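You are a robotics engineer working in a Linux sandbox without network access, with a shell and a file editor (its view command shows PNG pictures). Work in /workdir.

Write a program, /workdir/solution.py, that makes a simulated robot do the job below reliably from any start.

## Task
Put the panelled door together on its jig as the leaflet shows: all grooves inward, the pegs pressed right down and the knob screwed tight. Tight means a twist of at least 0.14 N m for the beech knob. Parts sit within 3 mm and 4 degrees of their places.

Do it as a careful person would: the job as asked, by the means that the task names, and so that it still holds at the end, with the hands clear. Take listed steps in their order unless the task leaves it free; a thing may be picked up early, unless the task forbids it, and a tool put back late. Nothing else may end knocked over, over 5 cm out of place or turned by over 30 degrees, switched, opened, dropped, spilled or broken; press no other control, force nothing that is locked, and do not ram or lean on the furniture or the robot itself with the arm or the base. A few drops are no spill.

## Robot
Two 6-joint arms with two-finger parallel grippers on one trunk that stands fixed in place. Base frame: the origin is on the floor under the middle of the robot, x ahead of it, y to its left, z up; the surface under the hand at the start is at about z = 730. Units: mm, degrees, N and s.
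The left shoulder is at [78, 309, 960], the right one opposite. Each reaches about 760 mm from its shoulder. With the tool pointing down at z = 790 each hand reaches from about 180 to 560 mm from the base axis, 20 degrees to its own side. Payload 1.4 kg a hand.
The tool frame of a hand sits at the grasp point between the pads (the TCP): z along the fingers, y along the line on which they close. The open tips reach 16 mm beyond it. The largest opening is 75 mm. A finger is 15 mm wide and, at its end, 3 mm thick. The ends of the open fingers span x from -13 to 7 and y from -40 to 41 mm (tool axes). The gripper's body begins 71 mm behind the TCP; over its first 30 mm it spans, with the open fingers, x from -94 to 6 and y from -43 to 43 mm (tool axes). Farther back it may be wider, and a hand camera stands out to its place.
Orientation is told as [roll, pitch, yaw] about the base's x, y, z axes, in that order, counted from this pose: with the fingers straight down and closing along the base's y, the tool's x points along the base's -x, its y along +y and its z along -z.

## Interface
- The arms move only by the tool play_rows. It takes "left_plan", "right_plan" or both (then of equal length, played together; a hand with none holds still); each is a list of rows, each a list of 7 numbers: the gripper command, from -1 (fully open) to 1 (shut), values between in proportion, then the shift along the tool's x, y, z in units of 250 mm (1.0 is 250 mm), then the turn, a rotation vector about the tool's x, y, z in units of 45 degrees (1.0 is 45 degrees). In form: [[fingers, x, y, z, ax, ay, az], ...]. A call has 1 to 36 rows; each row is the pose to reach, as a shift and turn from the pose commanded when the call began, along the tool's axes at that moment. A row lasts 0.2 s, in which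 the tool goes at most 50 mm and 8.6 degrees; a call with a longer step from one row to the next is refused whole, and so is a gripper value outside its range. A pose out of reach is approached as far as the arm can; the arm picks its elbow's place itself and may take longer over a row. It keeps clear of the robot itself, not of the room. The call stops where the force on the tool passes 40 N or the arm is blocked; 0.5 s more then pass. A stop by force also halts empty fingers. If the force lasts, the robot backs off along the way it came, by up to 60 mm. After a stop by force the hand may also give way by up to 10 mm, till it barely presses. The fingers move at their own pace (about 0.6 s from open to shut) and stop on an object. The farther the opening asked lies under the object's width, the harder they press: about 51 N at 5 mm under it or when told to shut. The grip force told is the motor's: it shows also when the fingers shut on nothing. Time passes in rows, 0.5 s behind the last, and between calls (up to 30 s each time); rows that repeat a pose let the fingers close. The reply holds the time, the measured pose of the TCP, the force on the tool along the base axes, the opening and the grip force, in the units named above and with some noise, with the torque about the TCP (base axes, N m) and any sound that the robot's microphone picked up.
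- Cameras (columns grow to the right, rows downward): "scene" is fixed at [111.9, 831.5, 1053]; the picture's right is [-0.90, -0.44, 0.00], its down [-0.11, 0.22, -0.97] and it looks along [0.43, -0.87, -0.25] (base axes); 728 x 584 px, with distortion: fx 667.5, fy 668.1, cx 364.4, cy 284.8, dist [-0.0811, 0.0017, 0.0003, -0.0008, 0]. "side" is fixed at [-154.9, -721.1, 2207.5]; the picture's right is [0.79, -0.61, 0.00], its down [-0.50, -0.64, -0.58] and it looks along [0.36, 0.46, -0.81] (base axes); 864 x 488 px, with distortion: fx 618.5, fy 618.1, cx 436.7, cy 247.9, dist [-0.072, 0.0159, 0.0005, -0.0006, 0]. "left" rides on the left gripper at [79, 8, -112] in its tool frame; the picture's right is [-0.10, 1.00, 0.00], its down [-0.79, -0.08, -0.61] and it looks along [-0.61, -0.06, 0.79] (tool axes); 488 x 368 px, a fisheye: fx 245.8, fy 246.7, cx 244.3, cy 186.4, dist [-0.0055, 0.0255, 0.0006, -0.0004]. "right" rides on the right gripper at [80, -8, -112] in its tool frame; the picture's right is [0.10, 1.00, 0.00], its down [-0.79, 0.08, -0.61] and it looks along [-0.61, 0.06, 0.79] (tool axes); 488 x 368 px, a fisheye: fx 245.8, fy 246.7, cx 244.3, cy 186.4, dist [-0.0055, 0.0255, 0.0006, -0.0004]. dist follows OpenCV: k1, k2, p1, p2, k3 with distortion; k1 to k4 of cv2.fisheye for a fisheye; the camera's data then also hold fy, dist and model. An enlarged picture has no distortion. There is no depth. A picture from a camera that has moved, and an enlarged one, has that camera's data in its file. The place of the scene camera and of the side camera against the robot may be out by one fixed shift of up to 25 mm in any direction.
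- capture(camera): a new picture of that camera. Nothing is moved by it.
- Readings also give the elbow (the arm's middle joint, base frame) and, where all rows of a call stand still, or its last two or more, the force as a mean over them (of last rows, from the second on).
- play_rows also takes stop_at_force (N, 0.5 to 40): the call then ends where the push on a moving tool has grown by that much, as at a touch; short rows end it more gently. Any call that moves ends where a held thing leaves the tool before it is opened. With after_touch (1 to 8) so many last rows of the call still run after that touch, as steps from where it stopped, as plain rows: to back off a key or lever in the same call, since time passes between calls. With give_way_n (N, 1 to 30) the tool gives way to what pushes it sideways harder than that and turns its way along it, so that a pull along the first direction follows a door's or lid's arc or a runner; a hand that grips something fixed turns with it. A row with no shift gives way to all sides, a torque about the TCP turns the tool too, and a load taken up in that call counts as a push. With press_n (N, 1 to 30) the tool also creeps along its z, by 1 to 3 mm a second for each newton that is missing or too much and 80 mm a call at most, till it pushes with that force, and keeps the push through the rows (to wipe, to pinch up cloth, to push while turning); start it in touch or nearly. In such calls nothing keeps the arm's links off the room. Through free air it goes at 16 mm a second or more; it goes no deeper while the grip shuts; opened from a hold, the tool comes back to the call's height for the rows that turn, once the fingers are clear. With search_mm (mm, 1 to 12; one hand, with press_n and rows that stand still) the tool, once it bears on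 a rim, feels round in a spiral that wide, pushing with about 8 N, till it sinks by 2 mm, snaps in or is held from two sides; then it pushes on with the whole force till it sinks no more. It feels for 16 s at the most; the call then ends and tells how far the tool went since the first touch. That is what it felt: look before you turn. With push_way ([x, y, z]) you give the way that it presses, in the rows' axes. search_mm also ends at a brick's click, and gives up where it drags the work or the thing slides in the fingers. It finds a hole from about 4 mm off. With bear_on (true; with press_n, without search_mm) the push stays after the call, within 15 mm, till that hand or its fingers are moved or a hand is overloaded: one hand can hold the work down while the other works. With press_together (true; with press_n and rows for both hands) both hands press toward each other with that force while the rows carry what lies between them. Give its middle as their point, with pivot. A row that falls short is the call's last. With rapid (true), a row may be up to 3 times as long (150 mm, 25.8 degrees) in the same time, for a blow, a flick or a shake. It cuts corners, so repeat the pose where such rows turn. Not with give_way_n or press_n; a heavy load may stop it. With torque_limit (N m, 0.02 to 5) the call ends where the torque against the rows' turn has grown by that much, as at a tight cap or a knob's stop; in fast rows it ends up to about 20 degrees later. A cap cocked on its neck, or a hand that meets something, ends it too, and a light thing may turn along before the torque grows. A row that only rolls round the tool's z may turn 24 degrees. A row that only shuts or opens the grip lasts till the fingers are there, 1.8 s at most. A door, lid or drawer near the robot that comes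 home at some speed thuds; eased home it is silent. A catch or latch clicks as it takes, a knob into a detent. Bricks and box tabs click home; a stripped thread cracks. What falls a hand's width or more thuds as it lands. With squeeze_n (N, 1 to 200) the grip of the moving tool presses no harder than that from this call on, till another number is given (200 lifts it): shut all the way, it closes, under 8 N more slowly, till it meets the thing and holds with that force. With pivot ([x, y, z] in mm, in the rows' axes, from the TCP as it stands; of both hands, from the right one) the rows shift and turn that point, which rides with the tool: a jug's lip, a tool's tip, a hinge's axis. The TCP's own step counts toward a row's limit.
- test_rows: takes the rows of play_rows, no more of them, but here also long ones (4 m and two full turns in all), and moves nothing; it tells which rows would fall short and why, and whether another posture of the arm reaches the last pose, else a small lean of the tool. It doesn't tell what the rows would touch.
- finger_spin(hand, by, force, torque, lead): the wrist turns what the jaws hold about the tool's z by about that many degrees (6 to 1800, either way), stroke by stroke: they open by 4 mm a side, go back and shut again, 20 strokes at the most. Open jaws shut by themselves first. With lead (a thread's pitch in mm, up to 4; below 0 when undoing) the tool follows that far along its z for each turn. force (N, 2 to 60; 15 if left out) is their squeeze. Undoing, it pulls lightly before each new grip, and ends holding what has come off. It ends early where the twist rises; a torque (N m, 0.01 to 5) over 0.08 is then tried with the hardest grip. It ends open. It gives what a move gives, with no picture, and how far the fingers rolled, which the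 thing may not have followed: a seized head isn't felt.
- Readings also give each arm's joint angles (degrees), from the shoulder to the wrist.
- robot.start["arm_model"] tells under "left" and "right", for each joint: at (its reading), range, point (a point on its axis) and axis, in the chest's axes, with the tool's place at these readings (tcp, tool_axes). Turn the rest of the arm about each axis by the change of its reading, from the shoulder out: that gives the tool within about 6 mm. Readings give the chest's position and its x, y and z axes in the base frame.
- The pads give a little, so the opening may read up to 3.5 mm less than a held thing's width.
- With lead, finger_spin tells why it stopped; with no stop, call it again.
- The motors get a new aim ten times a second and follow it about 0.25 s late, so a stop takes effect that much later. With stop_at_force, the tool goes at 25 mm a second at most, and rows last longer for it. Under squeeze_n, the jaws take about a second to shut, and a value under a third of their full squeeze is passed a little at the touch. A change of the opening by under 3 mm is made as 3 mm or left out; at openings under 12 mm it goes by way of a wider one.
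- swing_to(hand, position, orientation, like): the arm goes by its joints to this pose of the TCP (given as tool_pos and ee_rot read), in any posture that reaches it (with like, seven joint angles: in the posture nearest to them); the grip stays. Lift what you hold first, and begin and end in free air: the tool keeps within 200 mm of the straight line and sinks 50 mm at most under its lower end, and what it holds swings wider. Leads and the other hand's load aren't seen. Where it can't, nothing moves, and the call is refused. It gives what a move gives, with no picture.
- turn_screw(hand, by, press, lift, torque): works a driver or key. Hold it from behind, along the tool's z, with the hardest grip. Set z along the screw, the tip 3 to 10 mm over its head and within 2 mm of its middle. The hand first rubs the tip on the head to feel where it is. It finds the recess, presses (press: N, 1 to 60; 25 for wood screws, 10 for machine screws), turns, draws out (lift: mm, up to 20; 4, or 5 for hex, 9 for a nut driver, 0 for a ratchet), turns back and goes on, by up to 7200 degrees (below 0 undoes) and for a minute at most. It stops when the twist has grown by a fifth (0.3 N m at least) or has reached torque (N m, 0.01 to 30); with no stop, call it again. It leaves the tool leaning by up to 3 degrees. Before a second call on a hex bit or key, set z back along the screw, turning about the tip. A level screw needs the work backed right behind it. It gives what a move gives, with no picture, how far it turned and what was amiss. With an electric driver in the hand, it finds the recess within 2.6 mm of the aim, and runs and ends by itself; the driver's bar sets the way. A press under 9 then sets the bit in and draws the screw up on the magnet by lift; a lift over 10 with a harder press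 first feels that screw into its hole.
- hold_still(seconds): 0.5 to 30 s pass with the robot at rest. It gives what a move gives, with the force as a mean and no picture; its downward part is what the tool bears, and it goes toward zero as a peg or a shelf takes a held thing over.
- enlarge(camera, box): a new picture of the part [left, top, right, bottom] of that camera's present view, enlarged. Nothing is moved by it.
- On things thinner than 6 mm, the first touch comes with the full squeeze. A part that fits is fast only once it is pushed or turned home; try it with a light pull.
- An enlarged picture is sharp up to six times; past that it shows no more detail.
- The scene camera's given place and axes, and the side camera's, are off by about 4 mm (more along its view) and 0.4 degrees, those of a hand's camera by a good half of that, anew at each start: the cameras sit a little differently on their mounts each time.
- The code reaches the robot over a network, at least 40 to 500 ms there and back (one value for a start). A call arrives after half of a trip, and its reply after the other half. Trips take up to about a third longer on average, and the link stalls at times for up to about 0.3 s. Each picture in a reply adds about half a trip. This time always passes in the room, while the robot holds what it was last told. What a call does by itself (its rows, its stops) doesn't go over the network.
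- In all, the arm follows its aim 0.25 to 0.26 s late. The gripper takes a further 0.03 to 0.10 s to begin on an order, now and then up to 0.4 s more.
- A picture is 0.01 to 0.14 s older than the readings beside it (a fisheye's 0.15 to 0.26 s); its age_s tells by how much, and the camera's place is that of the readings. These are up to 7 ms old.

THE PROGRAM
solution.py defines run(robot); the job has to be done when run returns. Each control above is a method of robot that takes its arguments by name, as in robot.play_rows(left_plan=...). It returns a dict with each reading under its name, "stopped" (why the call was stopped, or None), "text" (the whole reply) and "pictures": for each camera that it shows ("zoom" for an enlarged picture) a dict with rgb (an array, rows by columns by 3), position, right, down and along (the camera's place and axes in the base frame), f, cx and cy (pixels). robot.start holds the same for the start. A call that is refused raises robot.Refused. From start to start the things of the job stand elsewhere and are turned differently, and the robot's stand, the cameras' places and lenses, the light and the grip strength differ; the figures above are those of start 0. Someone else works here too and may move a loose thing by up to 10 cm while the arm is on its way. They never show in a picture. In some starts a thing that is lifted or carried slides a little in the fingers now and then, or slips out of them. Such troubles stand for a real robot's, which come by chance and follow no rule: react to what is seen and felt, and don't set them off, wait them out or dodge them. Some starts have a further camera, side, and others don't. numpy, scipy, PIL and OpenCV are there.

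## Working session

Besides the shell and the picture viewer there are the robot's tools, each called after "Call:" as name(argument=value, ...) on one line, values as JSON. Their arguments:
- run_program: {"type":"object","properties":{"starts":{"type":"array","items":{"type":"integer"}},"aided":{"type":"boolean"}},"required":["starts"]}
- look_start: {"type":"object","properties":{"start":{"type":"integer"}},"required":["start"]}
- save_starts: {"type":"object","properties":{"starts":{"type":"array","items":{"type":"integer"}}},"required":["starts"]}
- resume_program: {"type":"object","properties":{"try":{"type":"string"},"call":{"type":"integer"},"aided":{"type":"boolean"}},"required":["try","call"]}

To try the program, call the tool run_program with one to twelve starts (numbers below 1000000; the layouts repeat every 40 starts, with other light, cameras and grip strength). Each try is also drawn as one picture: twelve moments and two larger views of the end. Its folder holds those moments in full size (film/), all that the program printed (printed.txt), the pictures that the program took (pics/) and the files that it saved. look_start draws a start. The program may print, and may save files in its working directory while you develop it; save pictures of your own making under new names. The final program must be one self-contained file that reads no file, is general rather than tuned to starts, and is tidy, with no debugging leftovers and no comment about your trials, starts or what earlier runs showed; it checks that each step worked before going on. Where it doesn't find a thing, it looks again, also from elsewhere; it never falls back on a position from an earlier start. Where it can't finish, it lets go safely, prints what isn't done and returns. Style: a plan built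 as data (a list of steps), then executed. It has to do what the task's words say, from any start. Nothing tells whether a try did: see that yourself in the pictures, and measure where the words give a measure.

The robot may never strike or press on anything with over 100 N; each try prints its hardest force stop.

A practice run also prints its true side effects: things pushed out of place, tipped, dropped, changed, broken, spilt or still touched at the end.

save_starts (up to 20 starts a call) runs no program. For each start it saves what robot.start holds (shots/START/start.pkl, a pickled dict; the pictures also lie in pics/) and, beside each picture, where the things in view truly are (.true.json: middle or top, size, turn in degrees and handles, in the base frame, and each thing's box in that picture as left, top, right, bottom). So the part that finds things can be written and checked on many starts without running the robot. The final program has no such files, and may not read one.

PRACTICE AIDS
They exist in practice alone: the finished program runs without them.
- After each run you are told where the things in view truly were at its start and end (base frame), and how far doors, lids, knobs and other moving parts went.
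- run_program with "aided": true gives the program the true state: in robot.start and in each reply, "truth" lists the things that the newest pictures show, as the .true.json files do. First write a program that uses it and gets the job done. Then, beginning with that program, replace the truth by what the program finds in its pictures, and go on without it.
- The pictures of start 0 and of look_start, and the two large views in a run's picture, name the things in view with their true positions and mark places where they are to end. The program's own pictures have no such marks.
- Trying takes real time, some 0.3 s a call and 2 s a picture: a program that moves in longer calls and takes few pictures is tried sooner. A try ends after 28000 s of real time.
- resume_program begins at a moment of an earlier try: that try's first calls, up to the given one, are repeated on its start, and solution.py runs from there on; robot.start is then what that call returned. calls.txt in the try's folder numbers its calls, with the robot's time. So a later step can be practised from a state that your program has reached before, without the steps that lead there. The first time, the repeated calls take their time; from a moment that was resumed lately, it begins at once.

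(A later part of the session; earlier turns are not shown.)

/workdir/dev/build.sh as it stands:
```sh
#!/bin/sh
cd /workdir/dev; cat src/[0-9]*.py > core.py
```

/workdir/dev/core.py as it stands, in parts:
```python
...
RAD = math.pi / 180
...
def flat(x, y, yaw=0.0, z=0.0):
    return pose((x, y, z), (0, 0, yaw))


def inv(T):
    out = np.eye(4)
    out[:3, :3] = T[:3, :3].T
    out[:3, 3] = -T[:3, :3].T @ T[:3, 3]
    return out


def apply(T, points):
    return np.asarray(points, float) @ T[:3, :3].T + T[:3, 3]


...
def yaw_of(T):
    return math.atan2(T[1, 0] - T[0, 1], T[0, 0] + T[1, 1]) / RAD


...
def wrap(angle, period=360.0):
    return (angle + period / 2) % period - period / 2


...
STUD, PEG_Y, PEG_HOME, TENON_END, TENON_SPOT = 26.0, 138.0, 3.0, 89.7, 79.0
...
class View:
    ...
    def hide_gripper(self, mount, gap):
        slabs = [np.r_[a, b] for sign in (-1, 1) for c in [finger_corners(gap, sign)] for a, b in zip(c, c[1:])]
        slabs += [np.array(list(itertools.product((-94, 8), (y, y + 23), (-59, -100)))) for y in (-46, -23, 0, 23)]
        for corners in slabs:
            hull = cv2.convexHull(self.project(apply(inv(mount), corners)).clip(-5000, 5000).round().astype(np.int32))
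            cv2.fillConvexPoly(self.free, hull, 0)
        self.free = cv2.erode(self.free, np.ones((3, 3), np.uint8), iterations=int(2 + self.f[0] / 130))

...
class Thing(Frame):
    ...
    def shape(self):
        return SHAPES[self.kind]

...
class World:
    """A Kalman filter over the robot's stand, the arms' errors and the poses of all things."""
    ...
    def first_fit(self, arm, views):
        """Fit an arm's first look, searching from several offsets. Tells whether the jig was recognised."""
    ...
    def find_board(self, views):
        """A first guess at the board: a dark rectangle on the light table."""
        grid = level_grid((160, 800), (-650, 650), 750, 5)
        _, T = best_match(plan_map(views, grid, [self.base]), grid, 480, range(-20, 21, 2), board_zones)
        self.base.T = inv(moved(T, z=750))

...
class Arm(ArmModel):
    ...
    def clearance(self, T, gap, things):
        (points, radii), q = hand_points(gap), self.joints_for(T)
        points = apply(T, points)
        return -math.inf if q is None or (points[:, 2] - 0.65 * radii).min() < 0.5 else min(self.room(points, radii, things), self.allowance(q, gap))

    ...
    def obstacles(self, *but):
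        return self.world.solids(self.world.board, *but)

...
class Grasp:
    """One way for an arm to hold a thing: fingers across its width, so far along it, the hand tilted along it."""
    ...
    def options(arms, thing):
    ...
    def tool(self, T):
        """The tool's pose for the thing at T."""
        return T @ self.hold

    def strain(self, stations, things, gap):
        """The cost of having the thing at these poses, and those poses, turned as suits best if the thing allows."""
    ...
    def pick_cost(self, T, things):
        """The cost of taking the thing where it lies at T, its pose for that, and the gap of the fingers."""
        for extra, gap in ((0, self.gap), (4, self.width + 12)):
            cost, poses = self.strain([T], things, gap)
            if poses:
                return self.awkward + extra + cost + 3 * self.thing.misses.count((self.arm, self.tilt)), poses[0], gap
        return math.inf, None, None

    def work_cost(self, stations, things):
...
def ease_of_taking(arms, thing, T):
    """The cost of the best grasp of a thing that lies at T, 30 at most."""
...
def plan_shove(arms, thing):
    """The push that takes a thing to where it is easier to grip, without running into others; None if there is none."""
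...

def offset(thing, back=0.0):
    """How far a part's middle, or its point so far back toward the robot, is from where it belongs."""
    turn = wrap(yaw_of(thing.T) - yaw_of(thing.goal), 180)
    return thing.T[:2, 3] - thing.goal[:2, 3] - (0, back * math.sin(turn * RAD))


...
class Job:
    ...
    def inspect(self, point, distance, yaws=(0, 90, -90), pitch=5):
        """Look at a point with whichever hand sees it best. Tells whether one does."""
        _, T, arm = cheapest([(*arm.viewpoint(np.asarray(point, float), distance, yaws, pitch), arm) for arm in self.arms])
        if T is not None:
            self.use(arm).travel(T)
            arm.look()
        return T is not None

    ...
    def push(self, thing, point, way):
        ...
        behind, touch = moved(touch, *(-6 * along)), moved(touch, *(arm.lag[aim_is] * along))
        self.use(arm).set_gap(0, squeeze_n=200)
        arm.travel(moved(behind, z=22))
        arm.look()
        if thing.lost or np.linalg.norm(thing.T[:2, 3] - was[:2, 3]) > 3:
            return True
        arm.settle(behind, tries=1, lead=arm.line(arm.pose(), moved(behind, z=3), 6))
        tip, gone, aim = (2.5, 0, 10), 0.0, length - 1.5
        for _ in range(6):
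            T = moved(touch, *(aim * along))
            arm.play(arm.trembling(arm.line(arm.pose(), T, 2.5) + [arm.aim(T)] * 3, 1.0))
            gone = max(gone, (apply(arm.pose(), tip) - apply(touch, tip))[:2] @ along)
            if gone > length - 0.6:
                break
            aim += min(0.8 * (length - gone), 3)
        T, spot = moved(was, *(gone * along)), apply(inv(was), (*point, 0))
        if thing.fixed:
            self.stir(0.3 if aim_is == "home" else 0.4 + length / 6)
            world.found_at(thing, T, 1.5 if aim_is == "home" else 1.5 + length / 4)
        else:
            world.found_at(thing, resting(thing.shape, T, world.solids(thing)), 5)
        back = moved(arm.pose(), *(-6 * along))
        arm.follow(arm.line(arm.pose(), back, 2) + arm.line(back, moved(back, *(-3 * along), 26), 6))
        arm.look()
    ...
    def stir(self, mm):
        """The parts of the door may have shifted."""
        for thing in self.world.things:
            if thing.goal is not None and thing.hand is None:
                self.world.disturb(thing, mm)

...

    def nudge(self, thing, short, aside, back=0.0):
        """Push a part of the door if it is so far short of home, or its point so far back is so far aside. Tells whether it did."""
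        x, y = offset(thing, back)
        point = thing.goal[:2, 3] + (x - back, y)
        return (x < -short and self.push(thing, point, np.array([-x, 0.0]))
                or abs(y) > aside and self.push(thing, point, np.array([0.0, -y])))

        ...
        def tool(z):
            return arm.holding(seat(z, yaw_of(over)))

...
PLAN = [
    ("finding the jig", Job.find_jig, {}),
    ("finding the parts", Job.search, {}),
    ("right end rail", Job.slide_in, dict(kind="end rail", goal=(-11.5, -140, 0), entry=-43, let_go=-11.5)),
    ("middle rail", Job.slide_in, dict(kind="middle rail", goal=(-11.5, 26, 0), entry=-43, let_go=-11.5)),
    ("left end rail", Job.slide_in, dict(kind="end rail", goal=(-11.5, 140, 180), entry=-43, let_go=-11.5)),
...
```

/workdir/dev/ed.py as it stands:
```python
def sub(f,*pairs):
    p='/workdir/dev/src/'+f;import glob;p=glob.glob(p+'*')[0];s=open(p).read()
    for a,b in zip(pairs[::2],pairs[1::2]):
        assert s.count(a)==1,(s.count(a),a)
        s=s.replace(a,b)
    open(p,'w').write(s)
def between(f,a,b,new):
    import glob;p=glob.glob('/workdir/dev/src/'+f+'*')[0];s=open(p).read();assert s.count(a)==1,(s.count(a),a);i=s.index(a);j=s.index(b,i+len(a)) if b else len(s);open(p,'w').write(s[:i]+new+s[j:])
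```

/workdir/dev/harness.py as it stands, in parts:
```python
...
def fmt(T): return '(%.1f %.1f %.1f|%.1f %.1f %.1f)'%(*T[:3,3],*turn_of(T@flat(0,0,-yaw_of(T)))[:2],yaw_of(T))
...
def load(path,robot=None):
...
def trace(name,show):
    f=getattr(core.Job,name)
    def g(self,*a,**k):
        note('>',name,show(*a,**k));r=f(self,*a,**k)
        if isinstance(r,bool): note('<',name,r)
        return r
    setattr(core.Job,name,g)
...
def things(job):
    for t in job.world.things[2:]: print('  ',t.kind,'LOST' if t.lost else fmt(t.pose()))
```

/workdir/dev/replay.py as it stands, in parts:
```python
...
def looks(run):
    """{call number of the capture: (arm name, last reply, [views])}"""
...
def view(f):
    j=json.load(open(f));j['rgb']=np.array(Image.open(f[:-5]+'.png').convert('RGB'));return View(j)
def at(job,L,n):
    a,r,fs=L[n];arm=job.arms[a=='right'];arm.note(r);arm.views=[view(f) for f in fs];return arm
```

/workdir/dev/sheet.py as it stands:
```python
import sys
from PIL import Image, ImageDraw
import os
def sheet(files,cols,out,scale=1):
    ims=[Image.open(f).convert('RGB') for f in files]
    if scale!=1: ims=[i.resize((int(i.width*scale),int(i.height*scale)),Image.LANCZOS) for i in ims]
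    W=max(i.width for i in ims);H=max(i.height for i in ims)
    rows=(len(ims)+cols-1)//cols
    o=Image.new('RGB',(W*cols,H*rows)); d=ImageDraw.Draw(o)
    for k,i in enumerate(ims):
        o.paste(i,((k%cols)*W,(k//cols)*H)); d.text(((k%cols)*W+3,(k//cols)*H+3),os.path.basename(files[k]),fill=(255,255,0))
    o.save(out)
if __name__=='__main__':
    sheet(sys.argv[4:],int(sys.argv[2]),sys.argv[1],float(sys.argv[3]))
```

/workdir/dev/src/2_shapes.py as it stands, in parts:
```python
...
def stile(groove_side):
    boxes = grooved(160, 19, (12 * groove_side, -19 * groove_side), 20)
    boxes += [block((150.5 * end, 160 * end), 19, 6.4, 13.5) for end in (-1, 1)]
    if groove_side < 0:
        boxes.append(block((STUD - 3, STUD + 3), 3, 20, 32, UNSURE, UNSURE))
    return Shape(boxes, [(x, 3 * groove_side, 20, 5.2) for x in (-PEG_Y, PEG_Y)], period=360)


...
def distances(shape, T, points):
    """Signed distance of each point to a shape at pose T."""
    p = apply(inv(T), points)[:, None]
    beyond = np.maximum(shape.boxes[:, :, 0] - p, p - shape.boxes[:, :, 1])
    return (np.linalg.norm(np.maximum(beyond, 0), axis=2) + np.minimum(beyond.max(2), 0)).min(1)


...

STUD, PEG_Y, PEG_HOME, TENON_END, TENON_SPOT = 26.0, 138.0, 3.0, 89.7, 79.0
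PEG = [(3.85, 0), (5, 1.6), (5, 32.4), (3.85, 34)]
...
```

```bash
cd /workdir; cut -c1-200 runs/054_start308/trace.txt | head -20; ls runs/054_start308 | tr '\n' ' '; echo; sed -n '/===== 17/,$p' runs/054_start317/trace.txt | cut -c1-170 | tail -32; head -12 runs/054_start311/trace.txt | cut -c1-170
```

```text
[0 0s] ===== 0 finding the jig
[0 0s] DONE 0 finding the jig (from 0) 
[0 0s] ===== 1 finding the parts
[5 14s]  look l (9.4 311.5 213.5|0.3 0.7 90.4) corr [ 1.2  2.7 -1.9]   [-1.  -0.1  0.5] 75.0
[7 36s]  look l (5.6 141.9 204.6|-9.6 0.5 89.9) corr [-3.6  0.7 -1.5]   [0.5 1.  0. ] 75.0
[10 59s]  look r (6.6 -135.8 209.3|9.8 -0.5 -89.9) corr [-0.7 -0.8 -1.1] hs:59/0.80/0.7  [-0.1 -0.7 -0.4] 75.0
[13 76s]  look r (-5.8 -269.6 206.8|-10.0 0.4 89.7) corr [ 1.1  0.3 -1. ]   [1.6 0.8 0.4] 75.0
[13 76s] DONE 1 finding the parts (from 0) 
[13 76s] ===== 2 right end rail
[13 76s] > pick end rail left off0 tilt0
[17 98s]  look l (63.8 221.5 50.8|-0.3 -0.2 -0.0) corr [ 0.7 -0.2 -0.6] er:0/0.00/0.0 F(61.7 222.2 0.0|0.0 0.0 0.1) [-0.5  0.9 -0.1] 60.0
[17 98s] < pick False
[19 105s]  look l (9.2 309.4 209.8|0.0 0.7 89.9) corr [ 0.  -0.3 -0.4] er:0/0.00/0.0 F(61.7 222.2 0.0|0.0 0.0 0.1) [ 0.1 -0.6  0.3] 60.0
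[19 105s] right end rail: no hand can take the end rail to its place. Trying again.
[19 105s] right end rail: no hand can take the end rail to its place. Trying again.
[19 105s] right end rail: no hand can take the end rail to its place. Trying again.
[19 105s] right end rail: no hand can take the end rail to its place. Trying again.
[19 105s] right end rail: no hand can take the end rail to its place. Trying again.
[19 105s] right end rail: no hand can take the end rail to its place. Trying again.
[19 105s] right end rail: no hand can take the end rail to its place. Trying again.
calls.txt film film.png log.pkl look_0005.jpg look_0007.jpg look_0010.jpg look_0013.jpg look_0017.jpg look_0019.jpg pics printed.txt snap_0.pkl snap_13.pkl snap_19.pkl solution.py trace.txt 
[632 1458s]  look r (-93.3 25.3 47.5|-0.3 0.1 120.0) corr [-0.2 -0.2 -0. ] hs:53/0.79/0.6 mr:47/0.60/0.2 k:18/0.33/0.4 F(-92.7 25.6 20.0|0.0 0.0 0.0) [ 0.2 -0.1 -0.6] 49.
[637 1475s]  look r (-92.9 26.3 46.0|-0.3 0.1 120.0) corr [-0.6  0.4  0.1] mr:47/0.55/0.1 k:17/0.24/0.3 F(-92.7 25.6 20.0|0.0 0.0 0.0) [-0.2 -0.4 -0.7] 49.9
[642 1492s]  look r (-92.1 25.4 47.1|-0.3 0.0 120.0) corr [ 0.1 -0.1 -0.2] mr:47/0.57/0.2 k:18/0.00/0.0 F(-92.6 25.6 20.0|0.0 0.0 0.0) [-0.9 -0.3 -1.2] 49.9
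[647 1509s]  look r (-92.2 26.2 46.5|-0.2 0.1 120.0) corr [ 0.1 -0.2 -0.2] hs:53/0.79/0.6 mr:47/0.55/0.1 k:18/0.06/0.0 F(-92.6 25.6 20.0|0.0 0.0 0.0) [1.1 0.9 0. ] 49.8
[652 1525s]  look r (-93.8 25.0 46.7|-0.4 0.3 119.9) corr [ 0.1  0.2 -0.4] mr:46/0.52/0.0 k:18/0.06/0.1 F(-92.6 25.6 20.0|0.0 0.0 0.0) [ 0.4 -0.5 -0.2] 50.0
[654 1532s]   !! play_rows stopped in row 9 (right hand): the torque grew by the amount asked None
[658 1536s]  look r (-92.9 25.2 47.1|-0.3 0.2 104.7) corr [ 0.2 -0.4  0. ] mr:47/0.55/0.1 lm:37/0.51/0.1 k:12/0.83/0.8 F(-92.6 25.6 20.0|0.0 0.0 0.0) [ 0.4  0.8 -0.6] 49.
[669 1551s] The knob is tight: the wrist reads 0.24 N m.
[670 1554s] DONE 17 knob screwed tight (from 577) (-92.6 25.6 20.0|0.0 0.0 0.0)
[670 1554s] ===== 18 squaring the door
[674 1567s]  look l (-46.4 88.8 113.7|-0.4 9.1 -0.0) corr [ 1.1 -0.   0. ] k:0/0.00/0.0 F(-92.6 25.6 20.0|0.0 0.0 0.0) [ 0.  -0.6  0.1] 17.5
[674 1567s] > push knob stile at[-93.7   1.4] by[ 0.  -1.4]
[677 1575s]  look l (-94.9 185.3 40.4|0.2 0.2 -89.8) corr [-0.2  0.3 -0.4] ks:2/1.00/1.0 F(-93.7 1.5 0.0|0.0 0.0 89.6) [ 1.2  0.  -1.4] 0.0
[685 1590s]  look l (-94.5 185.6 45.6|0.3 -0.2 -90.2) corr [-0.6 -0.7 -0.2] ks:2/1.00/1.0 F(-93.7 1.5 0.0|0.0 0.0 89.9) [-0.1 -0.6  0.3] 0.0
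[685 1590s] < push True
[687 1596s]  look l (-49.1 89.4 113.5|-0.0 9.8 0.0) corr [ 0.6 -0.6 -0.2] ks:110/1.00/1.0 F(-93.7 1.5 0.0|0.0 0.0 89.6) [ 0.1 -0.2  0.1] 0.0
[687 1596s] > push knob stile at[-93.7   1.5] by[ 0.  -1.5]
[690 1603s]  look l (-94.6 187.3 41.8|0.3 0.3 -89.6) corr [-0.1  0.2 -0.2] ks:1/1.00/1.0 F(-93.7 1.4 0.0|0.0 0.0 89.6) [-0.3 -0.1 -0.5] 0.0
[697 1616s]  look l (-92.6 185.0 46.5|0.5 -0.2 -90.1) corr [-0.6 -0.7 -0.2] ks:1/1.00/1.0 F(-93.7 0.6 0.0|0.0 0.0 89.8) [-0.5 -0.7  0.7] 0.0
[697 1616s] < push True
[699 1622s]  look l (-49.0 88.5 112.1|0.3 9.5 -0.3) corr [ 0.2 -0.5 -0.1] ks:110/1.00/1.0 F(-93.7 1.2 0.0|0.0 0.0 89.6) [-0.8  0.1 -0.3] 0.0
[699 1622s] > push knob stile at[-93.7   1.2] by[ 0.  -1.2]
[702 1629s]  look l (-93.9 185.8 40.7|0.1 0.3 -89.7) corr [-0.4  0.1 -0.4] ks:1/1.00/1.0 F(-93.7 1.2 0.0|0.0 0.0 89.6) [ 1.1 -0.5 -0.5] 0.0
[709 1643s]  look l (-92.9 184.7 47.3|0.1 -0.2 -90.2) corr [-0.4 -0.7 -0.1] ks:1/1.00/1.0 F(-93.7 1.0 0.0|0.0 0.0 89.8) [ 0.  -0.4 -0.5] 0.0
[709 1643s] < push True
[711 1649s]  look l (-48.2 88.0 113.5|0.1 9.5 -0.2) corr [ 0.2 -0.5 -0.1] ks:110/1.00/1.0 F(-93.6 1.2 0.0|0.0 0.0 89.6) [0.8 0.2 0.4] 0.0
[711 1649s] DONE 18 squaring the door (from 670) (-93.6 1.2 0.0|0.0 0.0 89.6)
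[711 1649s] ===== 19 check of the door
[713 1652s]  look l (8.2 79.6 138.7|-0.1 -0.1 -0.0) corr [-0.7 -0.2  0.4] ks:52/1.00/1.0 F(-93.6 1.0 0.0|0.0 0.0 89.6) [-1.4  0.1 -0.6] 0.0
[716 1664s]  look r (10.3 -84.3 134.6|-0.0 -0.2 -0.1) corr [ 0.6 -0.6  0.3] ks:42/1.00/1.0 F(-93.6 1.1 0.0|0.0 0.0 89.6) [-0.8  0.1 -0.4] 49.7
[716 1664s] DONE 19 check of the door (from 711) (-93.6 1.1 0.0|0.0 0.0 89.6)
[716 1664s] SNAP 
[0 0s] ===== 0 finding the jig
[9 22s] finding the jig: the jig was not found. Trying again.
[18 46s] DONE 0 finding the jig (from 0) 
[18 46s] ===== 1 finding the parts
[21 60s]  look l (-14.5 302.5 214.3|-0.4 -0.9 90.2) corr [-22.2  -4.5   1. ]   [ 0.4  1.  -0.3] 75.1
[23 83s]  look l (9.0 101.4 210.5|0.1 0.0 90.1) corr [-0.5  0.6 -0.7]   [ 0.2  0.3 -0.3] 75.1
[26 105s]  look l (-6.0 -58.8 207.7|-12.2 -0.3 -89.6) corr [ 1.1  0.1 -1.2]   [-0.1  0.2 -0.2] 75.1
[29 126s]  look r (9.8 -346.0 211.0|10.9 1.0 89.9) corr [17.5 -0.7  2.8]   [-1.2 -0.2 -0.9] 75.1
[29 126s] DONE 1 finding the parts (from 18) 
[29 126s] ===== 2 right end rail
[29 126s] > pick end rail left off-18 tilt-8
[33 142s]  look l (42.7 223.7 51.8|-0.2 -8.4 -0.2) corr [-2.6  0.6  0.3] er:126/0.99/0.9 F(62.2 222.1 0.0|0.0 0.0 -0.1) [0.  0.2 0.6] 59.9
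```

View /workdir/runs/054_start308/look_0019.jpg

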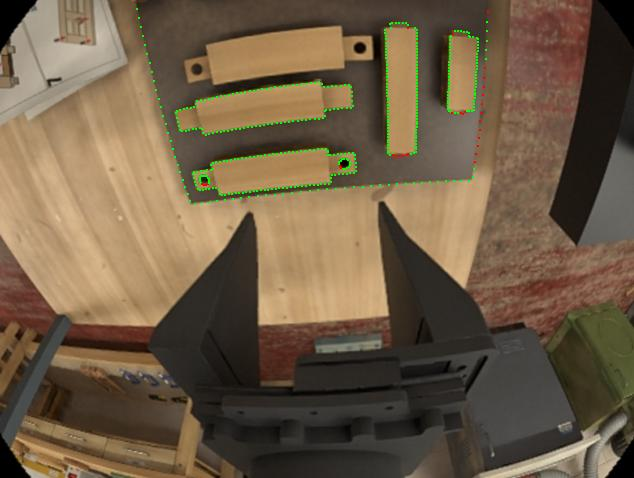

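```bash
cd /workdir; cat > /tmp/a1.py <<'E'
import sys;sys.path.insert(0,'/workdir/dev')
from harness import *
job=load('/workdir/runs/054_start308/snap_19.pkl')
things(job)
t=[t for t in job.world.things if t.kind=='end rail' and t.goal is not None][0]
print(ease_of_taking(job.arms,t,t.T), plan_shove(job.arms,t))
th=job.arms[0].obstacles(t)
for g in Grasp.options(job.arms,t):
    if g.arm is job.arms[0] and g.tilt==0:
        print(g.offset,[round(g.arm.clearance(g.tool(t.T),gap,th),1) for gap in (g.gap,g.width+12,g.width+6)])
E
OMP_NUM_THREADS=1 python3 /tmp/a1.py
```

```text
   hinge stile (68.5 0.1 -0.0|0.0 0.0 89.9)
   knob stile (146.8 -0.2 0.0|0.0 0.0 90.0)
   middle rail (61.9 292.4 0.0|0.0 0.0 0.0)
   end rail (39.5 243.4 0.0|0.0 0.0 -0.6)
   end rail (62.0 362.5 0.0|0.0 0.0 0.0)
   long muntin (-76.0 290.4 0.0|0.0 0.0 89.9)
   short muntin (-138.2 270.2 0.0|0.0 0.0 90.1)
   long panel (41.2 -285.2 0.0|0.0 0.0 89.9)
   long panel (127.4 -284.9 0.0|0.0 0.0 90.1)
   short panel (-48.3 -232.0 0.0|0.0 0.0 90.1)
   short panel (-48.4 -349.0 0.0|0.0 0.0 90.0)
   knob (-128.3 -372.1 0.0|0.0 0.0 -1.8)
   peg (-127.6 -204.0 2.0|0.0 0.0 -0.0)
   peg (-127.2 -243.7 2.0|0.0 0.0 0.0)
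   peg (-128.1 -281.2 2.0|0.0 0.0 0.0)
   peg (-128.1 -319.2 2.0|0.0 0.0 -0.0)
30 None
0.0 [np.float64(-2.0), np.float64(-0.2), np.float64(2.1)]
-17.94 [np.float64(-2.0), np.float64(-0.3), np.float64(1.9)]
17.94 [np.float64(-2.0), np.float64(-0.2), np.float64(2.3)]
-35.88 [np.float64(-2.0), np.float64(-0.4), np.float64(1.9)]
35.88 [np.float64(-2.0), np.float64(-0.2), np.float64(2.5)]
0.0 [np.float64(-2.0), np.float64(-0.3), np.float64(2.0)]
-17.94 [np.float64(-2.0), np.float64(-0.4), np.float64(1.8)]
17.94 [np.float64(-2.0), np.float64(-0.2), np.float64(2.1)]
-35.88 [np.float64(-2.0), np.float64(-0.4), np.float64(1.8)]
35.88 [np.float64(-2.0), np.float64(-0.2), np.float64(2.3)]
```

```bash
cd /workdir; cat > /tmp/a2.py <<'E'
import glob,re
for f in sorted(glob.glob('runs/*/trace.txt')):
    L=open(f).read().split('\n');slipped=set();step=None
    for i,l in enumerate(L):
        if '=====' in l: step=l.split('=====')[1];slip=False
        if 'left the tool' in l: slip=True
        if '< pick False' in l and step and not slip:
            a=[x for x in L[max(0,i-4):i] if '> pick' in x];F=re.findall(r'F\(([^)]*)\)',L[i-1])
            nxt=[re.findall(r'F\(([^)]*)\)',L[j+1]) for j in range(i+1,min(i+12,len(L)-1)) if '> pick' in L[j]]
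            print(f.split('/')[1],step[:22],'|',F[0] if F else '', '->',nxt[0] if nxt else '');slip=True
E
python3 /tmp/a2.py | cut -c1-170 | tail -40; cat dev/src/5_arm.py
```

```text
038_start42  10 second long panel | 128.0 -285.2 0.0|0.0 0.0 90.0 -> ['134.4 -285.9 0.0|0.0 0.0 89.3']
041_start101  8 short muntin | -112.3 270.7 0.0|0.0 0.0 89.9 -> ['-112.2 271.0 0.0|0.0 0.0 90.0']
041_start125  4 left end rail | 62.5 362.4 0.0|0.0 0.0 -0.1 -> ['67.0 280.5 0.0|0.0 0.0 5.7']
041_start125  8 short muntin | -111.3 269.5 0.0|0.0 0.0 90.0 -> ['-111.1 269.6 0.0|0.0 0.0 89.9']
041_start46  2 middle rail | 62.1 292.5 0.0|0.0 0.0 0.1 -> 
041_start47  5 first short panel | -48.3 -232.0 -0.0|0.0 0.0 90.1 -> ['-73.8 -216.2 0.0|0.0 0.0 89.2']
041_start47  10 second long panel | 128.1 -285.4 0.0|0.0 0.0 90.0 -> ['132.1 -285.4 0.0|0.0 0.0 90.1']
041_start52  9 second short panel | -48.2 -349.2 0.0|0.0 0.0 90.0 -> ['10.3 -337.4 0.0|0.0 0.0 88.7']
041_start60  3 right end rail | 62.1 222.2 0.0|0.0 0.0 -0.0 -> ['81.4 307.0 0.0|0.0 0.0 0.4']
044_start170  6 first long panel | 41.1 -285.7 0.0|0.0 0.0 90.1 -> ['20.4 -321.0 0.0|0.0 0.0 90.0']
044_start171  5 first short panel | -48.2 -232.0 -0.0|0.0 0.0 89.9 -> ['-67.7 -255.0 0.0|0.0 0.0 90.1']
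044_start171  6 first long panel | 41.0 -285.1 0.0|0.0 0.0 90.0 -> ['41.1 -285.1 0.0|0.0 0.0 90.0']
044_start173  4 left end rail | 62.2 362.4 -0.0|0.0 0.0 -0.0 -> ['74.8 334.6 0.0|0.0 0.0 -0.4']
044_start179  6 first long panel | 41.1 -285.6 0.0|0.0 0.0 90.0 -> ['27.3 -332.3 0.0|0.0 0.0 89.8']
044_start179  11 knob stile | 146.0 1.0 0.0|0.0 0.0 90.1 -> ['145.8 1.6 0.0|0.0 0.0 89.9']
044_start180  11 knob stile | 147.2 -0.6 0.0|0.0 0.0 -90.0 -> ['147.3 -0.4 0.0|0.0 0.0 -90.0']
044_start181  8 short muntin |  -> []
044_start184  6 first long panel | 40.9 -285.3 -0.0|0.0 0.0 89.8 -> ['40.9 -285.4 -0.0|0.0 0.0 89.8']
045_start173  11 knob stile | 147.0 0.1 0.0|0.0 0.0 -90.0 -> ['147.0 -0.1 0.0|0.0 0.0 89.9']
045_start179  11 knob stile | 146.4 -1.7 -0.0|0.0 0.0 -89.8 -> ['145.4 0.1 0.0|0.0 0.0 90.1']
045_start181  8 short muntin |  -> []
045_start181  9 second short panel | -48.1 -349.3 -0.0|0.0 0.0 90.0 -> ['-48.1 -349.3 -0.0|0.0 0.0 90.0']
045_start181  10 second long panel | 128.0 -285.6 0.0|0.0 0.0 90.1 -> ['65.3 -251.0 0.0|0.0 0.0 89.9']
045_start202  2 right end rail | 62.0 222.0 0.0|0.0 0.0 -0.1 -> ['91.8 225.1 0.0|0.0 0.0 -0.1']
045_start218  11 knob stile | 146.7 -0.1 -0.0|0.0 0.0 -90.2 -> ['146.7 -2.0 0.0|0.0 0.0 -89.8']
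046_start244  5 first short panel | -47.8 -232.6 -0.0|0.0 0.0 90.1 -> ['-46.3 -254.3 0.0|0.0 0.0 93.6']
046_start253  4 left end rail | 62.1 362.6 -0.0|0.0 0.0 -0.0 -> ['45.7 336.5 0.0|0.0 0.0 -0.6']
046_start262  16 knob on its stud | -128.1 -372.4 0.0|0.0 0.0 1.0 -> ['-97.7 -373.1 0.0|0.0 0.0 -1.8']
046_start263  11 knob stile | -123.4 12.8 0.0|0.0 0.0 90.5 -> ['-123.6 12.8 0.0|0.0 0.0 90.4']
046_start276  8 short muntin |  -> []
050_start253  1 finding the parts | 158.1 -192.2 0.0|0.0 0.0 89.8 -> ['175.7 -208.3 7.2|-22.2 1.8 85.8']
050_start272  1 finding the parts | -7.5 211.3 9.9|36.6 -1.0 -1.0 -> ['-9.6 210.7 9.4|36.7 -1.2 -1.1']
054_start303  11 knob stile | 147.4 0.5 0.0|0.0 0.0 -90.0 -> ['146.9 0.7 0.0|0.0 0.0 90.2']
054_start305  6 first long panel | 41.6 -286.5 -0.0|0.0 0.0 90.2 -> ['20.6 -308.5 0.0|0.0 0.0 89.9']
054_start308  2 right end rail | 61.7 222.2 0.0|0.0 0.0 0.1 -> 
054_start310  8 short muntin | -138.5 270.3 0.0|0.0 0.0 90.0 -> ['-145.0 173.1 0.0|0.0 0.0 88.8']

# ------------------------------------------------------------------ moving an arm

# The joints stick by about this many degrees. A fading shake of that size lets them settle on their aim.
STICTION = np.array([0.3, 0.72, -0.6, 0.6, 0.66, 0.52])
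SETTLING_BIAS = np.array([-0.05, 0.02, 0.15, -0.05, -0.06, -0.08])
STIFFNESS = np.array([80, 80, 80, 11, 11, 11]) * 1000 * RAD    # N mm per degree
PARKED = (270, 420, 1000)


class Trouble(Exception):
    """A step did not go as planned."""


class Stopped(Trouble):
    """The robot ended a move early."""


def hand_points(gap):
    """Points on the fingers, the gripper's body and the camera, in the tool frame, with a radius each."""
    points = []
    for sign in (-1, 1):
        sections = finger_corners(gap, sign)
        for a, b in zip(sections, sections[1:]):
            for corners in np.linspace(a, b, 2, endpoint=False):
                count = 2 + int((corners[2, 0] - corners[0, 0]) / 14)
                points += [np.linspace(corners[k], corners[k + 2], count) for k in (0, 1)]
    fingers = np.concatenate(points)
    body = np.array(list(itertools.product((-94, -60, -26, 8), (-45, 0, 45), (-60, -100))))
    balls = np.array([(79, 0, -118, 28), (45, 0, -118, 12), (-44, 0, -130, 32), (-44, 0, -180, 38), (-44, 0, -240, 45)])
    return np.r_[fingers, body, balls[:, :3]], np.r_[np.zeros(len(fingers)), np.full(len(body), 3), balls[:, 3]]


def rows_between(A, B, mm, degrees):
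    return max(1, math.ceil(max(np.linalg.norm(A[:3, 3] - B[:3, 3]) / mm, np.linalg.norm(turn_of(inv(A) @ B)) / degrees)))


class Arm(ArmModel):
    """One arm: its moves, its looks and what it may bump into."""

    def __init__(self, robot, world, name):
        start = robot.start
        tool = from_reading(start[name + "_tool_pos"], start[name + "_ee_rot"])
        super().__init__(world, 1 if name == "left" else -1, tool, View(start["pictures"][name]).given)
        self.robot, self.name = robot, name
        self.command, self.grip, self.load, self.reply, self.views = None, -1.0, None, start, []
        self.idle, self.grasp, self.other = False, None, None
        self.lag = {"home": 1.8, "aside": -1.0}    # by how much a pushed part stays behind the fingertips' readings

    # -- what is possible

    def reach(self, T, margin=2.0):
        """Joint readings for T if the arm can comfortably get there, else None."""
        q = self.joints_for(T)
        if q is not None and q[2] > 31 and (q > JOINT_LIMITS[:, 0] + margin).all() and (q < JOINT_LIMITS[:, 1] - margin).all():
            return q
        return None

    def stretch(self, T):
        """A cost for how near the arm comes to its limits at T; inf beyond them."""
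        q = self.reach(T)
        if q is None:
            return math.inf
        margin = np.minimum(q - JOINT_LIMITS[:, 0], JOINT_LIMITS[:, 1] - q).min()
        return (max(0, 75 - q[2]) / 20) ** 2 + max(0, 10 - margin) / 4 + (q[4] / 90 - 1) ** 2 + (q[5] / 150) ** 2 + 0.5 * self.idle

    def room(self, points, radii, things):
        """The least distance of these balls from the pedestal, the leaflet and the things, given as (shape, pose)."""
        x, y, z = points.T
        leaflet = np.maximum(0.89 * (196 + 0.51 * z - x), np.maximum(np.abs(y) - 400, z - 260))
        least = min((leaflet - radii).min(), (distances(SHAPES["pedestal"], self.world.base.T, points) - radii).min() - 4)
        low = z - radii < 60
        for shape, T in things:
            if low.any() and np.linalg.norm(points[low] - T[:3, 3], axis=1).min() < shape.length + shape.width:
                least = min(least, (distances(shape, T, points[low]) - radii[low]).min())
        return least

    def allowance(self, q, gap):
        """How far the hand is, by its readings, from where the robot holds it off its own pedestal and shoulder."""
        T = forward(self.side, q)
        if T[0, 3] > 330:
            return math.inf
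        points, radii = hand_points(gap)
        camera = np.linalg.norm(apply(T, (79, 0, -118))[:2] - self.shoulder[:2, 3])
        return min(camera - 88, (distances(SHAPES["pedestal"], np.eye(4), apply(T, points)) - radii).min() - 3)

    def clearance(self, T, gap, things):
        (points, radii), q = hand_points(gap), self.joints_for(T)
        points = apply(T, points)
        return -math.inf if q is None or (points[:, 2] - 0.65 * radii).min() < 0.5 else min(self.room(points, radii, things), self.allowance(q, gap))

    def hidden(self, T, point):
        """Whether, with the tool at T, the pedestal stands between the camera and this point's surroundings."""
        eye = apply(T, self.mount.T[:3, 3])
        return cast([self.world.base], eye, unit(point + ring(25, 0, 4) - eye))[2].max() >= 0

    def obstacles(self, *but):
        return self.world.solids(self.world.board, *but)

    def carried_points(self):
        points, radii = hand_points(self.gap)
        if self.load is not None:
            points = np.r_[points, apply(self.load.T, self.load.shape.edges[::2])]
        return points, np.pad(radii, (0, len(points) - len(radii)))

    # -- the robot's calls

    def note(self, reply):
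        self.reply, self.gap = reply, reply[self.name + "_finger_gap"]
        self.world.heard += str(reply.get("heard", ""))
        self.set_reading(from_reading(reply[self.name + "_tool_pos"], reply[self.name + "_ee_rot"]))

    def play(self, joints, **options):
        """Run through these joint positions, a row each."""
        weight = np.array([0, 0, 0 if self.load is None else self.load.shape.weight])
        aims = [forward(self.side, q + self.give(q, weight)) for q in joints]
        while aims:
            if self.command is None:
                self.resume()
            poses = [self.command]
            while aims and len(poses) + rows_between(poses[-1], aims[0], 45, 8) <= 37:
                poses += blend(poses[-1], aims[0], rows_between(poses[-1], aims.pop(0), 45, 8))
            self.command = poses[-1]
            self.send([(D[:3, 3], turn_of(D)) for D in inv(poses[0]) @ poses[1:]], **options)

    def send(self, steps, **options):
        """Play rows. Where they are stopped or fall short, the arms' aims are no longer known."""
        rows = [[self.grip, *(np.divide(shift, 250).tolist()), *(np.divide(turn, 45).tolist())] for shift, turn in steps]
        since = self.load and self.load.pose()
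        self.note(self.robot.play_rows(**{self.name + "_plan": rows}, **options))
        stopped = self.reply["stopped"]
        if stopped or "out of reach" in self.reply["text"]:
            self.command = self.other.command = None
        if stopped and self.load is not None:
            self.note(self.robot.play_rows(**{self.name + "_plan": [[self.grip] + [0.0] * 6] * 5}))
        if self.load is not None and self.gap < self.grasp.width - 5:
            thing, self.load = self.load, None
            self.world.let_fall(thing, since)
            raise Trouble(f"the {thing.kind} slipped out of the fingers")
        if stopped:
            raise Stopped(f"the {self.name} arm was {stopped}")

    def resume(self):
        """Make the arm's aim known again, by aiming at where it stands."""
        self.command = forward(self.side, self.q)
        place, angles = to_reading(self.command)
        with contextlib.suppress(self.robot.Refused):
            self.note(self.robot.swing_to(hand=self.name, position=place, orientation=angles, like=self.reply[self.name + "_joint angles"]))

    def twist(self):
        """The torque about the vertical that the hand feels, in N m."""
        return self.reply[self.name + "_moment"][2]

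    def set_gap(self, gap, **options):
        self.grip = float(np.clip(1 - gap / 37.5, -1, 1))
        self.send([(np.zeros(3), np.zeros(3))] * 2, **options)

    # -- moves in the board's frame

    def line(self, A, B, mm):
        return [self.nearest(T) for T in blend(A, B, rows_between(A, B, mm, mm / 2.5))]

    def inward(self, T):
        return unit((self.world.base.T @ self.shoulder)[:2, 3] - T[:2, 3])

    def nearest(self, T):
        """Joint readings for T, drawn in a little if the arm would be stretched straight there."""
        for back in range(12):
            q = self.joints_for(moved(T, *(back * self.inward(T))))
            if q is not None and q[2] > 19:
                return q
        raise Trouble(f"the {self.name} arm can't reach that far")

    def give(self, q, force):
        """How far beyond q the joints must aim for the fingertips to push with this force."""
        T, points, axes = chain(self.side, q)
        return (np.cross(apply(T, (0, 0, 10)) - points, force @ self.stand()[:3, :3]) * axes).sum(1) / STIFFNESS

    def aim(self, T, force=(0, 0, 0)):
        q = self.nearest(T)
        return q + self.give(q, np.asarray(force, float))

    def holding(self, T):
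        """The tool's pose that puts the load at T."""
        return T @ inv(self.load.T)

    def shaken(self, q, rows=10, size=2.4):
        return [q - SETTLING_BIAS + STICTION * a * (-1) ** k for k, a in enumerate(np.linspace(size, 0.7, rows))] + [q - SETTLING_BIAS]

    def trembling(self, joints, size=1.2):
        return [q - SETTLING_BIAS + STICTION * size * (-1) ** k for k, q in enumerate(joints)] + [joints[-1] - SETTLING_BIAS]

    def follow(self, joints, **options):
        """Run along these joint positions, each joint's aim leading it by what its friction takes."""
        steps = np.diff([self.q, *joints], axis=0)
        aims = [q - SETTLING_BIAS + 0.7 * np.abs(STICTION) * np.tanh(step / 0.1) for q, step in zip(joints, steps)]
        self.play(aims + [aims[-1], joints[-1] - SETTLING_BIAS], **options)

    def slide(self, T, mm=6.0):
        """Go straight to T, so many mm a row."""
        self.follow(self.line(self.pose(), T, mm))

    def tap(self, high, low):
        """Go up to high, and come down to low with every joint moving one way only, so that it lands alike each time."""
        q0, q1, band = self.nearest(high), self.nearest(low), np.abs(STICTION)
        way = np.where(q1 - q0 > band / 2, 1, -1)
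        run_up = q0 - way * band * 2.2 * (np.abs(q1 - q0) < 2.5 * band)
        self.play([run_up] * 3 + [q0 + (q1 - q0) * s + 0.8 * way * band - SETTLING_BIAS for s in (0, 0.25, 0.5, 0.7, 0.87, 1)])

    def press(self, T, forces, aside=0.0):
        """Press down at T, ever harder till something snaps, and ease off again."""
        force = 0
        for force in itertools.takewhile(lambda _: "snap" not in self.world.heard, forces):
            self.play(self.trembling([self.aim(T, (aside, 0, -force))] * 5))
            if self.pose()[2, 3] < T[2, 3] - 6 - force / 5:
                break
        self.play(self.trembling([self.aim(T, (0, 0, -force * share)) for share in (0.6, 0.3, 0, 0)]))

    def settle(self, T, tolerance=1.0, tries=3, lead=()):
        """Come to rest at T. Gives the error that is left, in mm."""
        q, trim = self.nearest(T), np.zeros(6)
        for _ in range(tries):
            self.play([*lead, *self.shaken(q + trim)])
            error = np.linalg.norm(self.pose()[:3, 3] - T[:3, 3])
            if error < tolerance:
                break
            trim, lead = (trim + 0.7 * (q - self.q)).clip(-1, 1), ()
        return error

    def raised(self, T, height, points):
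        """T lifted till the lowest of these points is that high, and shifted if it must be: into reach, or clear of the pedestal."""
        up = moved(T, z=height - apply(T, points)[:, 2].min())
        if up[2, 3] <= T[2, 3] and self.joints_for(T) is not None:
            return T
        way = self.inward(T) if self.reach(up, 0) is None else self.world.base.T[:2, 0]
        for shift in range(0, 80, 4):
            U = moved(up, *(shift * way))
            if self.reach(U, 0) is not None:
                spare = [self.allowance(q, self.gap) for q in self.line(T, U, 12)]
                if (spare > np.minimum(8, spare[0] + 2 * np.arange(len(spare)) - 4)).all():
                    return U
        return None

    def route(self, T):
        """Joint positions that lead to T: straight up, across by the joints as low as is clear, straight down."""
        here, (points, radii), things = self.pose(), self.carried_points(), self.obstacles()
        best = None
        for height in (16, 34, 50, 75, 110, 150):
            start, end = self.raised(here, height, points), self.raised(T, height, points)
            if start is None or end is None:
                continue
            q0, q1 = self.joints_for(start), self.joints_for(end)
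            count = max(rows_between(start, end, 22, 6), math.ceil(np.abs(q1 - q0).max() / 7))
            across = [q0 + (q1 - q0) * (0.5 - 0.5 * math.cos(s)) for s in np.linspace(0, math.pi, math.ceil(1.25 * count) + 1)]
            placed = [apply(self.pose_at(q), points) for q in across]
            least = [min(self.room(p, radii, things), (p[:, 2] - 0.65 * radii).min(), self.allowance(q, self.gap) + 8) for p, q in zip(placed, across)]
            spare = min(np.subtract(least, np.minimum(11, np.linspace(least[0], least[-1], len(least)) + 3 * (height > 40))))
            spare = min(spare, min(least) - (11 if height < 40 else 0))
            if best is None or spare > best[0]:
                best = spare, self.line(here, start, 10) + across[1:] + self.line(end, T, 8)
            if spare > -3.5 * (height > 40):
                return best[1]
        if best is None or best[0] < -8:
            raise Trouble(f"the {self.name} arm finds no clear way")
        return best[1]

    def travel(self, T):
        self.follow(self.route(T))

    def park(self):
        T = self.world.base.T @ moved(TOOL_DOWN, PARKED[0], PARKED[1] * self.side, PARKED[2])
        if np.linalg.norm(self.pose()[:3, 3] - T[:3, 3]) > 50:
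            self.travel(T)

    # -- looking

    def shoot(self, details=()):
        """A picture of the hand's camera, and enlarged ones around these points."""
        wide = View(self.robot.capture(camera=self.name)["pictures"][self.name])
        views = [wide]
        for point in details:
            px = wide.project(apply(inv(self.camera()), [point]))[0]
            corner = (px - 100).clip(0, wide.size - 200).round().astype(int).tolist()
            reply = self.robot.enlarge(camera=self.name, box=corner + [c + 200 for c in corner])
            views.append(View(reply["pictures"]["zoom"]))
        return views

    def look(self, *details):
        self.views = self.shoot(details)
        return self.world.take_in(self, self.views)

    def viewpoint(self, point, distance, yaws, best_pitch=5):
        """The best tool pose from which the camera sees this point clear of the fingers, with its cost."""
        options = []
        for (rank, yaw), pitch, lean in itertools.product(enumerate(yaws), (10, 0, -12, -25), (0, -15, 15)):
            T = flat(0, 0, yaw) @ pose(turn=(0, pitch, 0)) @ pose(turn=(lean, 0, 0)) @ TOOL_DOWN
            T[:3, 3] = point - apply(T, self.mount.T[:3, 3] + distance * unit(np.array([-0.25, 0, 1])))
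            q = self.reach(T, 6)
            if q is not None and q[2] > 40 and self.clearance(T, 75, self.obstacles()) > 15:
                options.append((rank + abs(pitch - best_pitch) / 8 + abs(lean) / 6 + abs(q[0] - 15) / 25 + 20 * self.hidden(T, point), T))
        return min(options, key=lambda option: option[0], default=(math.inf, None))
```

```bash
cd /workdir; cat > /tmp/e2.py <<'E'
import sys;sys.path.insert(0,'/workdir/dev')
from ed import *
sub('6','''        """The cost of taking the thing where it lies at T, its pose for that, and the gap of the fingers."""
        for extra, gap in ((0, self.gap), (4, self.width + 12)):
            cost, poses = self.strain([T], things, gap)
''','''        """The cost of taking the thing where it lies at T, its pose for that, and the gap of the fingers.

        In a tight place they open less, and at last their tips wedge in beside it.
        """
        for extra, gap, wedge in ((0, self.gap, 0), (4, self.width + 12, 0), (9, self.width + 6, 6)):
            cost, poses = self.strain([T], things, gap - wedge)
''')
sub('7','''def offset(thing, back=0.0):
    """How far a part's middle, or its point so far back toward the robot, is from where it belongs."""
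    turn = wrap(yaw_of(thing.T) - yaw_of(thing.goal), 180)
    return thing.T[:2, 3] - thing.goal[:2, 3] - (0, back * math.sin(turn * RAD))
''','''def offset(thing, spot=(0, 0)):
    """How far a part's middle, or its spot so far from that along the board's axes, is from where it belongs."""
    turn = wrap(yaw_of(thing.T) - yaw_of(thing.goal), 180) * RAD
    return thing.T[:2, 3] - thing.goal[:2, 3] + (-spot[1] * turn, spot[0] * turn)
''',
'''    def nudge(self, thing, short, aside, back=0.0):
        """Push a part of the door if it is so far short of home, or its point so far back is so far aside. Tells whether it did."""
        x, y = offset(thing, back)
        point = thing.goal[:2, 3] + (x - back, y)
''','''    def nudge(self, thing, short, aside, spot=(0, 0)):
        """Push a part of the door at a spot, if there it is so far short of home or so far aside. Tells whether it did."""
        x, y = offset(thing, spot)
        point = thing.goal[:2, 3] + spot + (x, y)
''',
'''        for _ in range(6):
            self.stir(1.5)
            self.inspect(apply(stile.goal, (100, 0, 15)), 220)
            if not self.nudge(stile, 1.4, 1.2):
                break
''','''        for _ in range(6):
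            self.stir(1.5)
            for x in (100, -100):
                self.inspect(apply(stile.goal, (x, 0, 15)), 220)
            end = min(((0, y) for y in (-110, 110)), key=lambda spot: offset(stile, spot)[0])
            if not (self.nudge(stile, 1.3, math.inf, end) or self.nudge(stile, math.inf, 1.2)):
                break
''')
sub('2','''STUD, PEG_Y, PEG_HOME, TENON_END, TENON_SPOT = 26.0, 138.0, 3.0, 89.7, 79.0''','''STUD, PEG_Y, PEG_HOME, TENON_END, TENON_SPOT = 26.0, 138.0, 3.0, 89.7, (-79.0, 0.0)''')
E
python3 /tmp/e2.py; grep -n TENON_SPOT dev/src/*.py | cut -c1-150; sh dev/build.sh; cat dev/replay.py; cat runs/054_start311/calls.txt | head -20 | cut -c1-100; ls runs/054_start311/pics | head -20 | tr '\n' ' '
```

```text
dev/src/2_shapes.py:115:STUD, PEG_Y, PEG_HOME, TENON_END, TENON_SPOT = 26.0, 138.0, 3.0, 89.7, (-79.0, 0.0)
dev/src/7_job.py:354:            rails.sort(key=lambda rail: -abs(offset(rail, TENON_SPOT)[1]))
dev/src/7_job.py:355:            if not any(self.nudge(rail, 3, tolerance, TENON_SPOT) for rail in rails):
dev/src/7_job.py:370:        met = np.array([offset(rail, TENON_SPOT) for rail in rails if abs(rail.goal[1, 3] - y) < thing.shape.length / 2 + 25] or 
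"""Offline: views and readings of a logged run."""
import glob,os,json,pickle
from harness import *
from PIL import Image
def looks(run):
    """{call number of the capture: (arm name, last reply, [views])}"""
    log=pickle.load(open(f'/workdir/runs/{run}/log.pkl','rb'))
    fs=sorted([f for f in glob.glob(f'/workdir/runs/{run}/pics/*.json') if not os.path.basename(f).startswith('000') and not f.endswith('true.json')],key=lambda f:int(os.path.basename(f).split('_')[0]))
    caps=[];last=None
    for n,k,kw,r in log:
        if 'left_tool_pos' in r: last=r
        if k in('capture','enlarge'): caps.append((n,k,kw['camera'],last))
    out={}
    for f,(n,k,a,r) in zip(fs[len(fs)-len(caps):],caps):
        if k=='capture': cur=out[n]=(a,r,[f])
        else: cur[2].append(f)
    return out
def view(f):
    j=json.load(open(f));j['rgb']=np.array(Image.open(f[:-5]+'.png').convert('RGB'));return View(j)
def at(job,L,n):
    a,r,fs=L[n];arm=job.arms[a=='right'];arm.note(r);arm.views=[view(f) for f in fs];return arm
1 2.1 s swing_to
2 7.1 s play_rows
3 7.9 s swing_to
4 12.6 s play_rows
5 12.7 s capture
6 16.7 s play_rows
7 16.8 s capture
8 22.0 s play_rows
9 22.1 s capture
10 23.5 s capture
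11 27.6 s play_rows
12 27.6 s capture
13 31.7 s play_rows
14 31.8 s capture
15 33.1 s capture
16 39.7 s play_rows
17 46.5 s play_rows
18 46.6 s capture
19 54.6 s play_rows
20 60.4 s play_rows
000_left.json 000_left.png 000_right.json 000_right.png 000_scene.json 000_scene.png 000_side.json 000_side.png 007_left.json 007_left.png 009_left.json 009_left.png 012_left.json 012_left.png 013_left.json 013_left.png 016_left.json 016_left.png 018_left.json 018_left.png 
```

```bash
cd /workdir; cat > /tmp/mc1.py <<'E'
import sys;sys.path.insert(0,'/workdir/dev')
from harness import *
import glob,re
rng=np.random.default_rng(int(sys.argv[2]))
run=sys.argv[1]
S=dict((int(a),int(b)) for a,b in re.findall(r'(\d+)@(\d+)',open(f'/workdir/runs/{run}/printed.txt').read()))
for step in (2,3,4,5,6,7,8,9,10,11,16):
    job=load(f'/workdir/runs/{run}/snap_{S[step]}.pkl')
    kind=PLAN[step][2].get('kind','knob')
    res=[]
    for t in [t for t in job.world.things if t.kind==kind and t.goal is None][:1]:
        T0=t.T;sol=job.arms[0].obstacles(t)
        while len(res)<10:
            a=rng.uniform(0,6.28);T=flat(*(T0[:2,3]+rng.uniform(20,100)*np.array([math.cos(a),math.sin(a)])),yaw_of(T0)+rng.uniform(-6,6))
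            p=apply(T,t.shape.edges)
            d=min(distances(s,U,p).min() for s,U in sol)
            if d<6 or abs(T[0,3])>165 or abs(T[1,3])>392: continue
            t.T=T;e=ease_of_taking(job.arms,t,T)
            res.append(f'{e:.0f}' if e<20 else f'[{e:.0f} d{d:.0f} {T[0,3]:.0f},{T[1,3]:.0f} {"shove" if plan_shove(job.arms,t) is not None else "NONE"}]')
    print(step,kind,' '.join(res),flush=True)
E
(OMP_NUM_THREADS=1 python3 /tmp/mc1.py 054_start313 1 > /tmp/o1 2>&1 &  OMP_NUM_THREADS=1 python3 /tmp/mc1.py 054_start317 2 > /tmp/o2 2>&1; wait); cat /tmp/o1 /tmp/o2
```

```text
2 end rail 5 6 4 6 1 10 3 4 3 3
3 middle rail 8 1 14 5 1 1 2 3 2 2
4 end rail 2 3 4 1 4 3 2 4 2 4
5 short panel 1 1 11 1 14 9 1 1 1 1
6 long panel 1 2 1 10 1 12 1 1 2 6
7 long muntin 0 0 0 0 0 0 0 0 0 0
8 short muntin 0 0 0 0 0 0 0 0 0 0
9 short panel 1 1 1 1 1 1 1 1 1 1
10 long panel 2 1 3 7 [30 d134 156,-372 NONE] 4 1 2 6 1
11 knob stile 7 8 11 10 11 6 8 10 11 12
16 knob 0 0 0 0 0 0 0 0 0 0
2 end rail 10 2 2 1 1 3 1 1 9 1
3 middle rail 1 1 1 1 1 1 1 1 1 1
4 end rail 0 0 0 0 0 0 1 0 0 0
5 short panel 7 1 6 1 1 8 10 1 9 13
6 long panel 10 12 2 1 3 1 2 1 7 1
7 long muntin 1 2 1 1 1 1 1 1 1 1
8 short muntin 1 1 2 1 7 8 1 1 1 1
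9 short panel 8 1 1 5 1 1 8 1 5 9
10 long panel 0 0 10 0 0 0 1 0 0 8
11 knob stile 5 2 4 4 3 4 2 3 4 3
16 knob 0 0 0 0 0 0 0 0 0 0
```

```bash
cd /workdir; cat > /tmp/a3.py <<'E'
import sys;sys.path.insert(0,'/workdir/dev')
from replay import *
import dbg
run='054_start311';L=looks(run);print({k:v[0] for k,v in L.items() if k<20})
job=load(f'/workdir/runs/{run}/snap_0.pkl');W=job.world
P=f'/workdir/runs/{run}/pics/000_'
views={n:view(P+n+'.json') for n in ('left','right','scene','side') if os.path.exists(P+n+'.json')}
for arm in job.arms: views[arm.name].hide_gripper(arm.mount.T,arm.gap)
W.find_board(views.values());print(fmt(inv(W.base.T)))
_fit=World.fit
def fit(W,arm,views,offset=(0,0)):
    f=_fit(W,arm,views,offset);print('  ',offset,'jig',f[W.jig].count,round(f[W.jig].share,2),'board',f[W.board].count,f[W.board].hits,round(sum(x.hits-.5*x.count for x in f.values())));return f
World.fit=fit
for n in [k for k in L if k<16][:5]:
    arm=at(job,L,n);print(n,arm.name);ok=W.first_fit(arm,arm.views);print(ok)
    if ok: break
E
OMP_NUM_THREADS=1 python3 /tmp/a3.py 2>&1 | tail -50; python3 dev/sheet.py /tmp/s.png 3 1 runs/054_start311/pics/000_left.png runs/054_start311/pics/007_left.png runs/054_start311/pics/009_left.png runs/054_start311/pics/012_left.png runs/054_start311/pics/016_left.png runs/054_start311/pics/018_left.png
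```

```text
{5: 'left', 7: 'left', 9: 'left', 10: 'left', 12: 'left', 14: 'left', 15: 'right', 18: 'right'}
(410.0 110.0 750.0|0.0 0.0 12.0)
5 left
   (0, 0) jig 179 0.68 board 128 36 42
   (0, -40) jig 228 0.21 board 141 17 -140
   (0, 40) jig 159 0.76 board 123 56 83
   (-30, 0) jig 190 0.53 board 137 37 12
   (-30, -40) jig 196 0.31 board 147 14 -122
   (-30, 40) jig 195 0.59 board 139 19 6
   (30, 0) jig 148 0.97 board 121 83 146
   (30, -40) jig 155 0.26 board 124 19 -116
   (30, 40) jig 148 0.97 board 121 83 146
   (30, 40) jig 148 0.97 board 121 83 146
True
```

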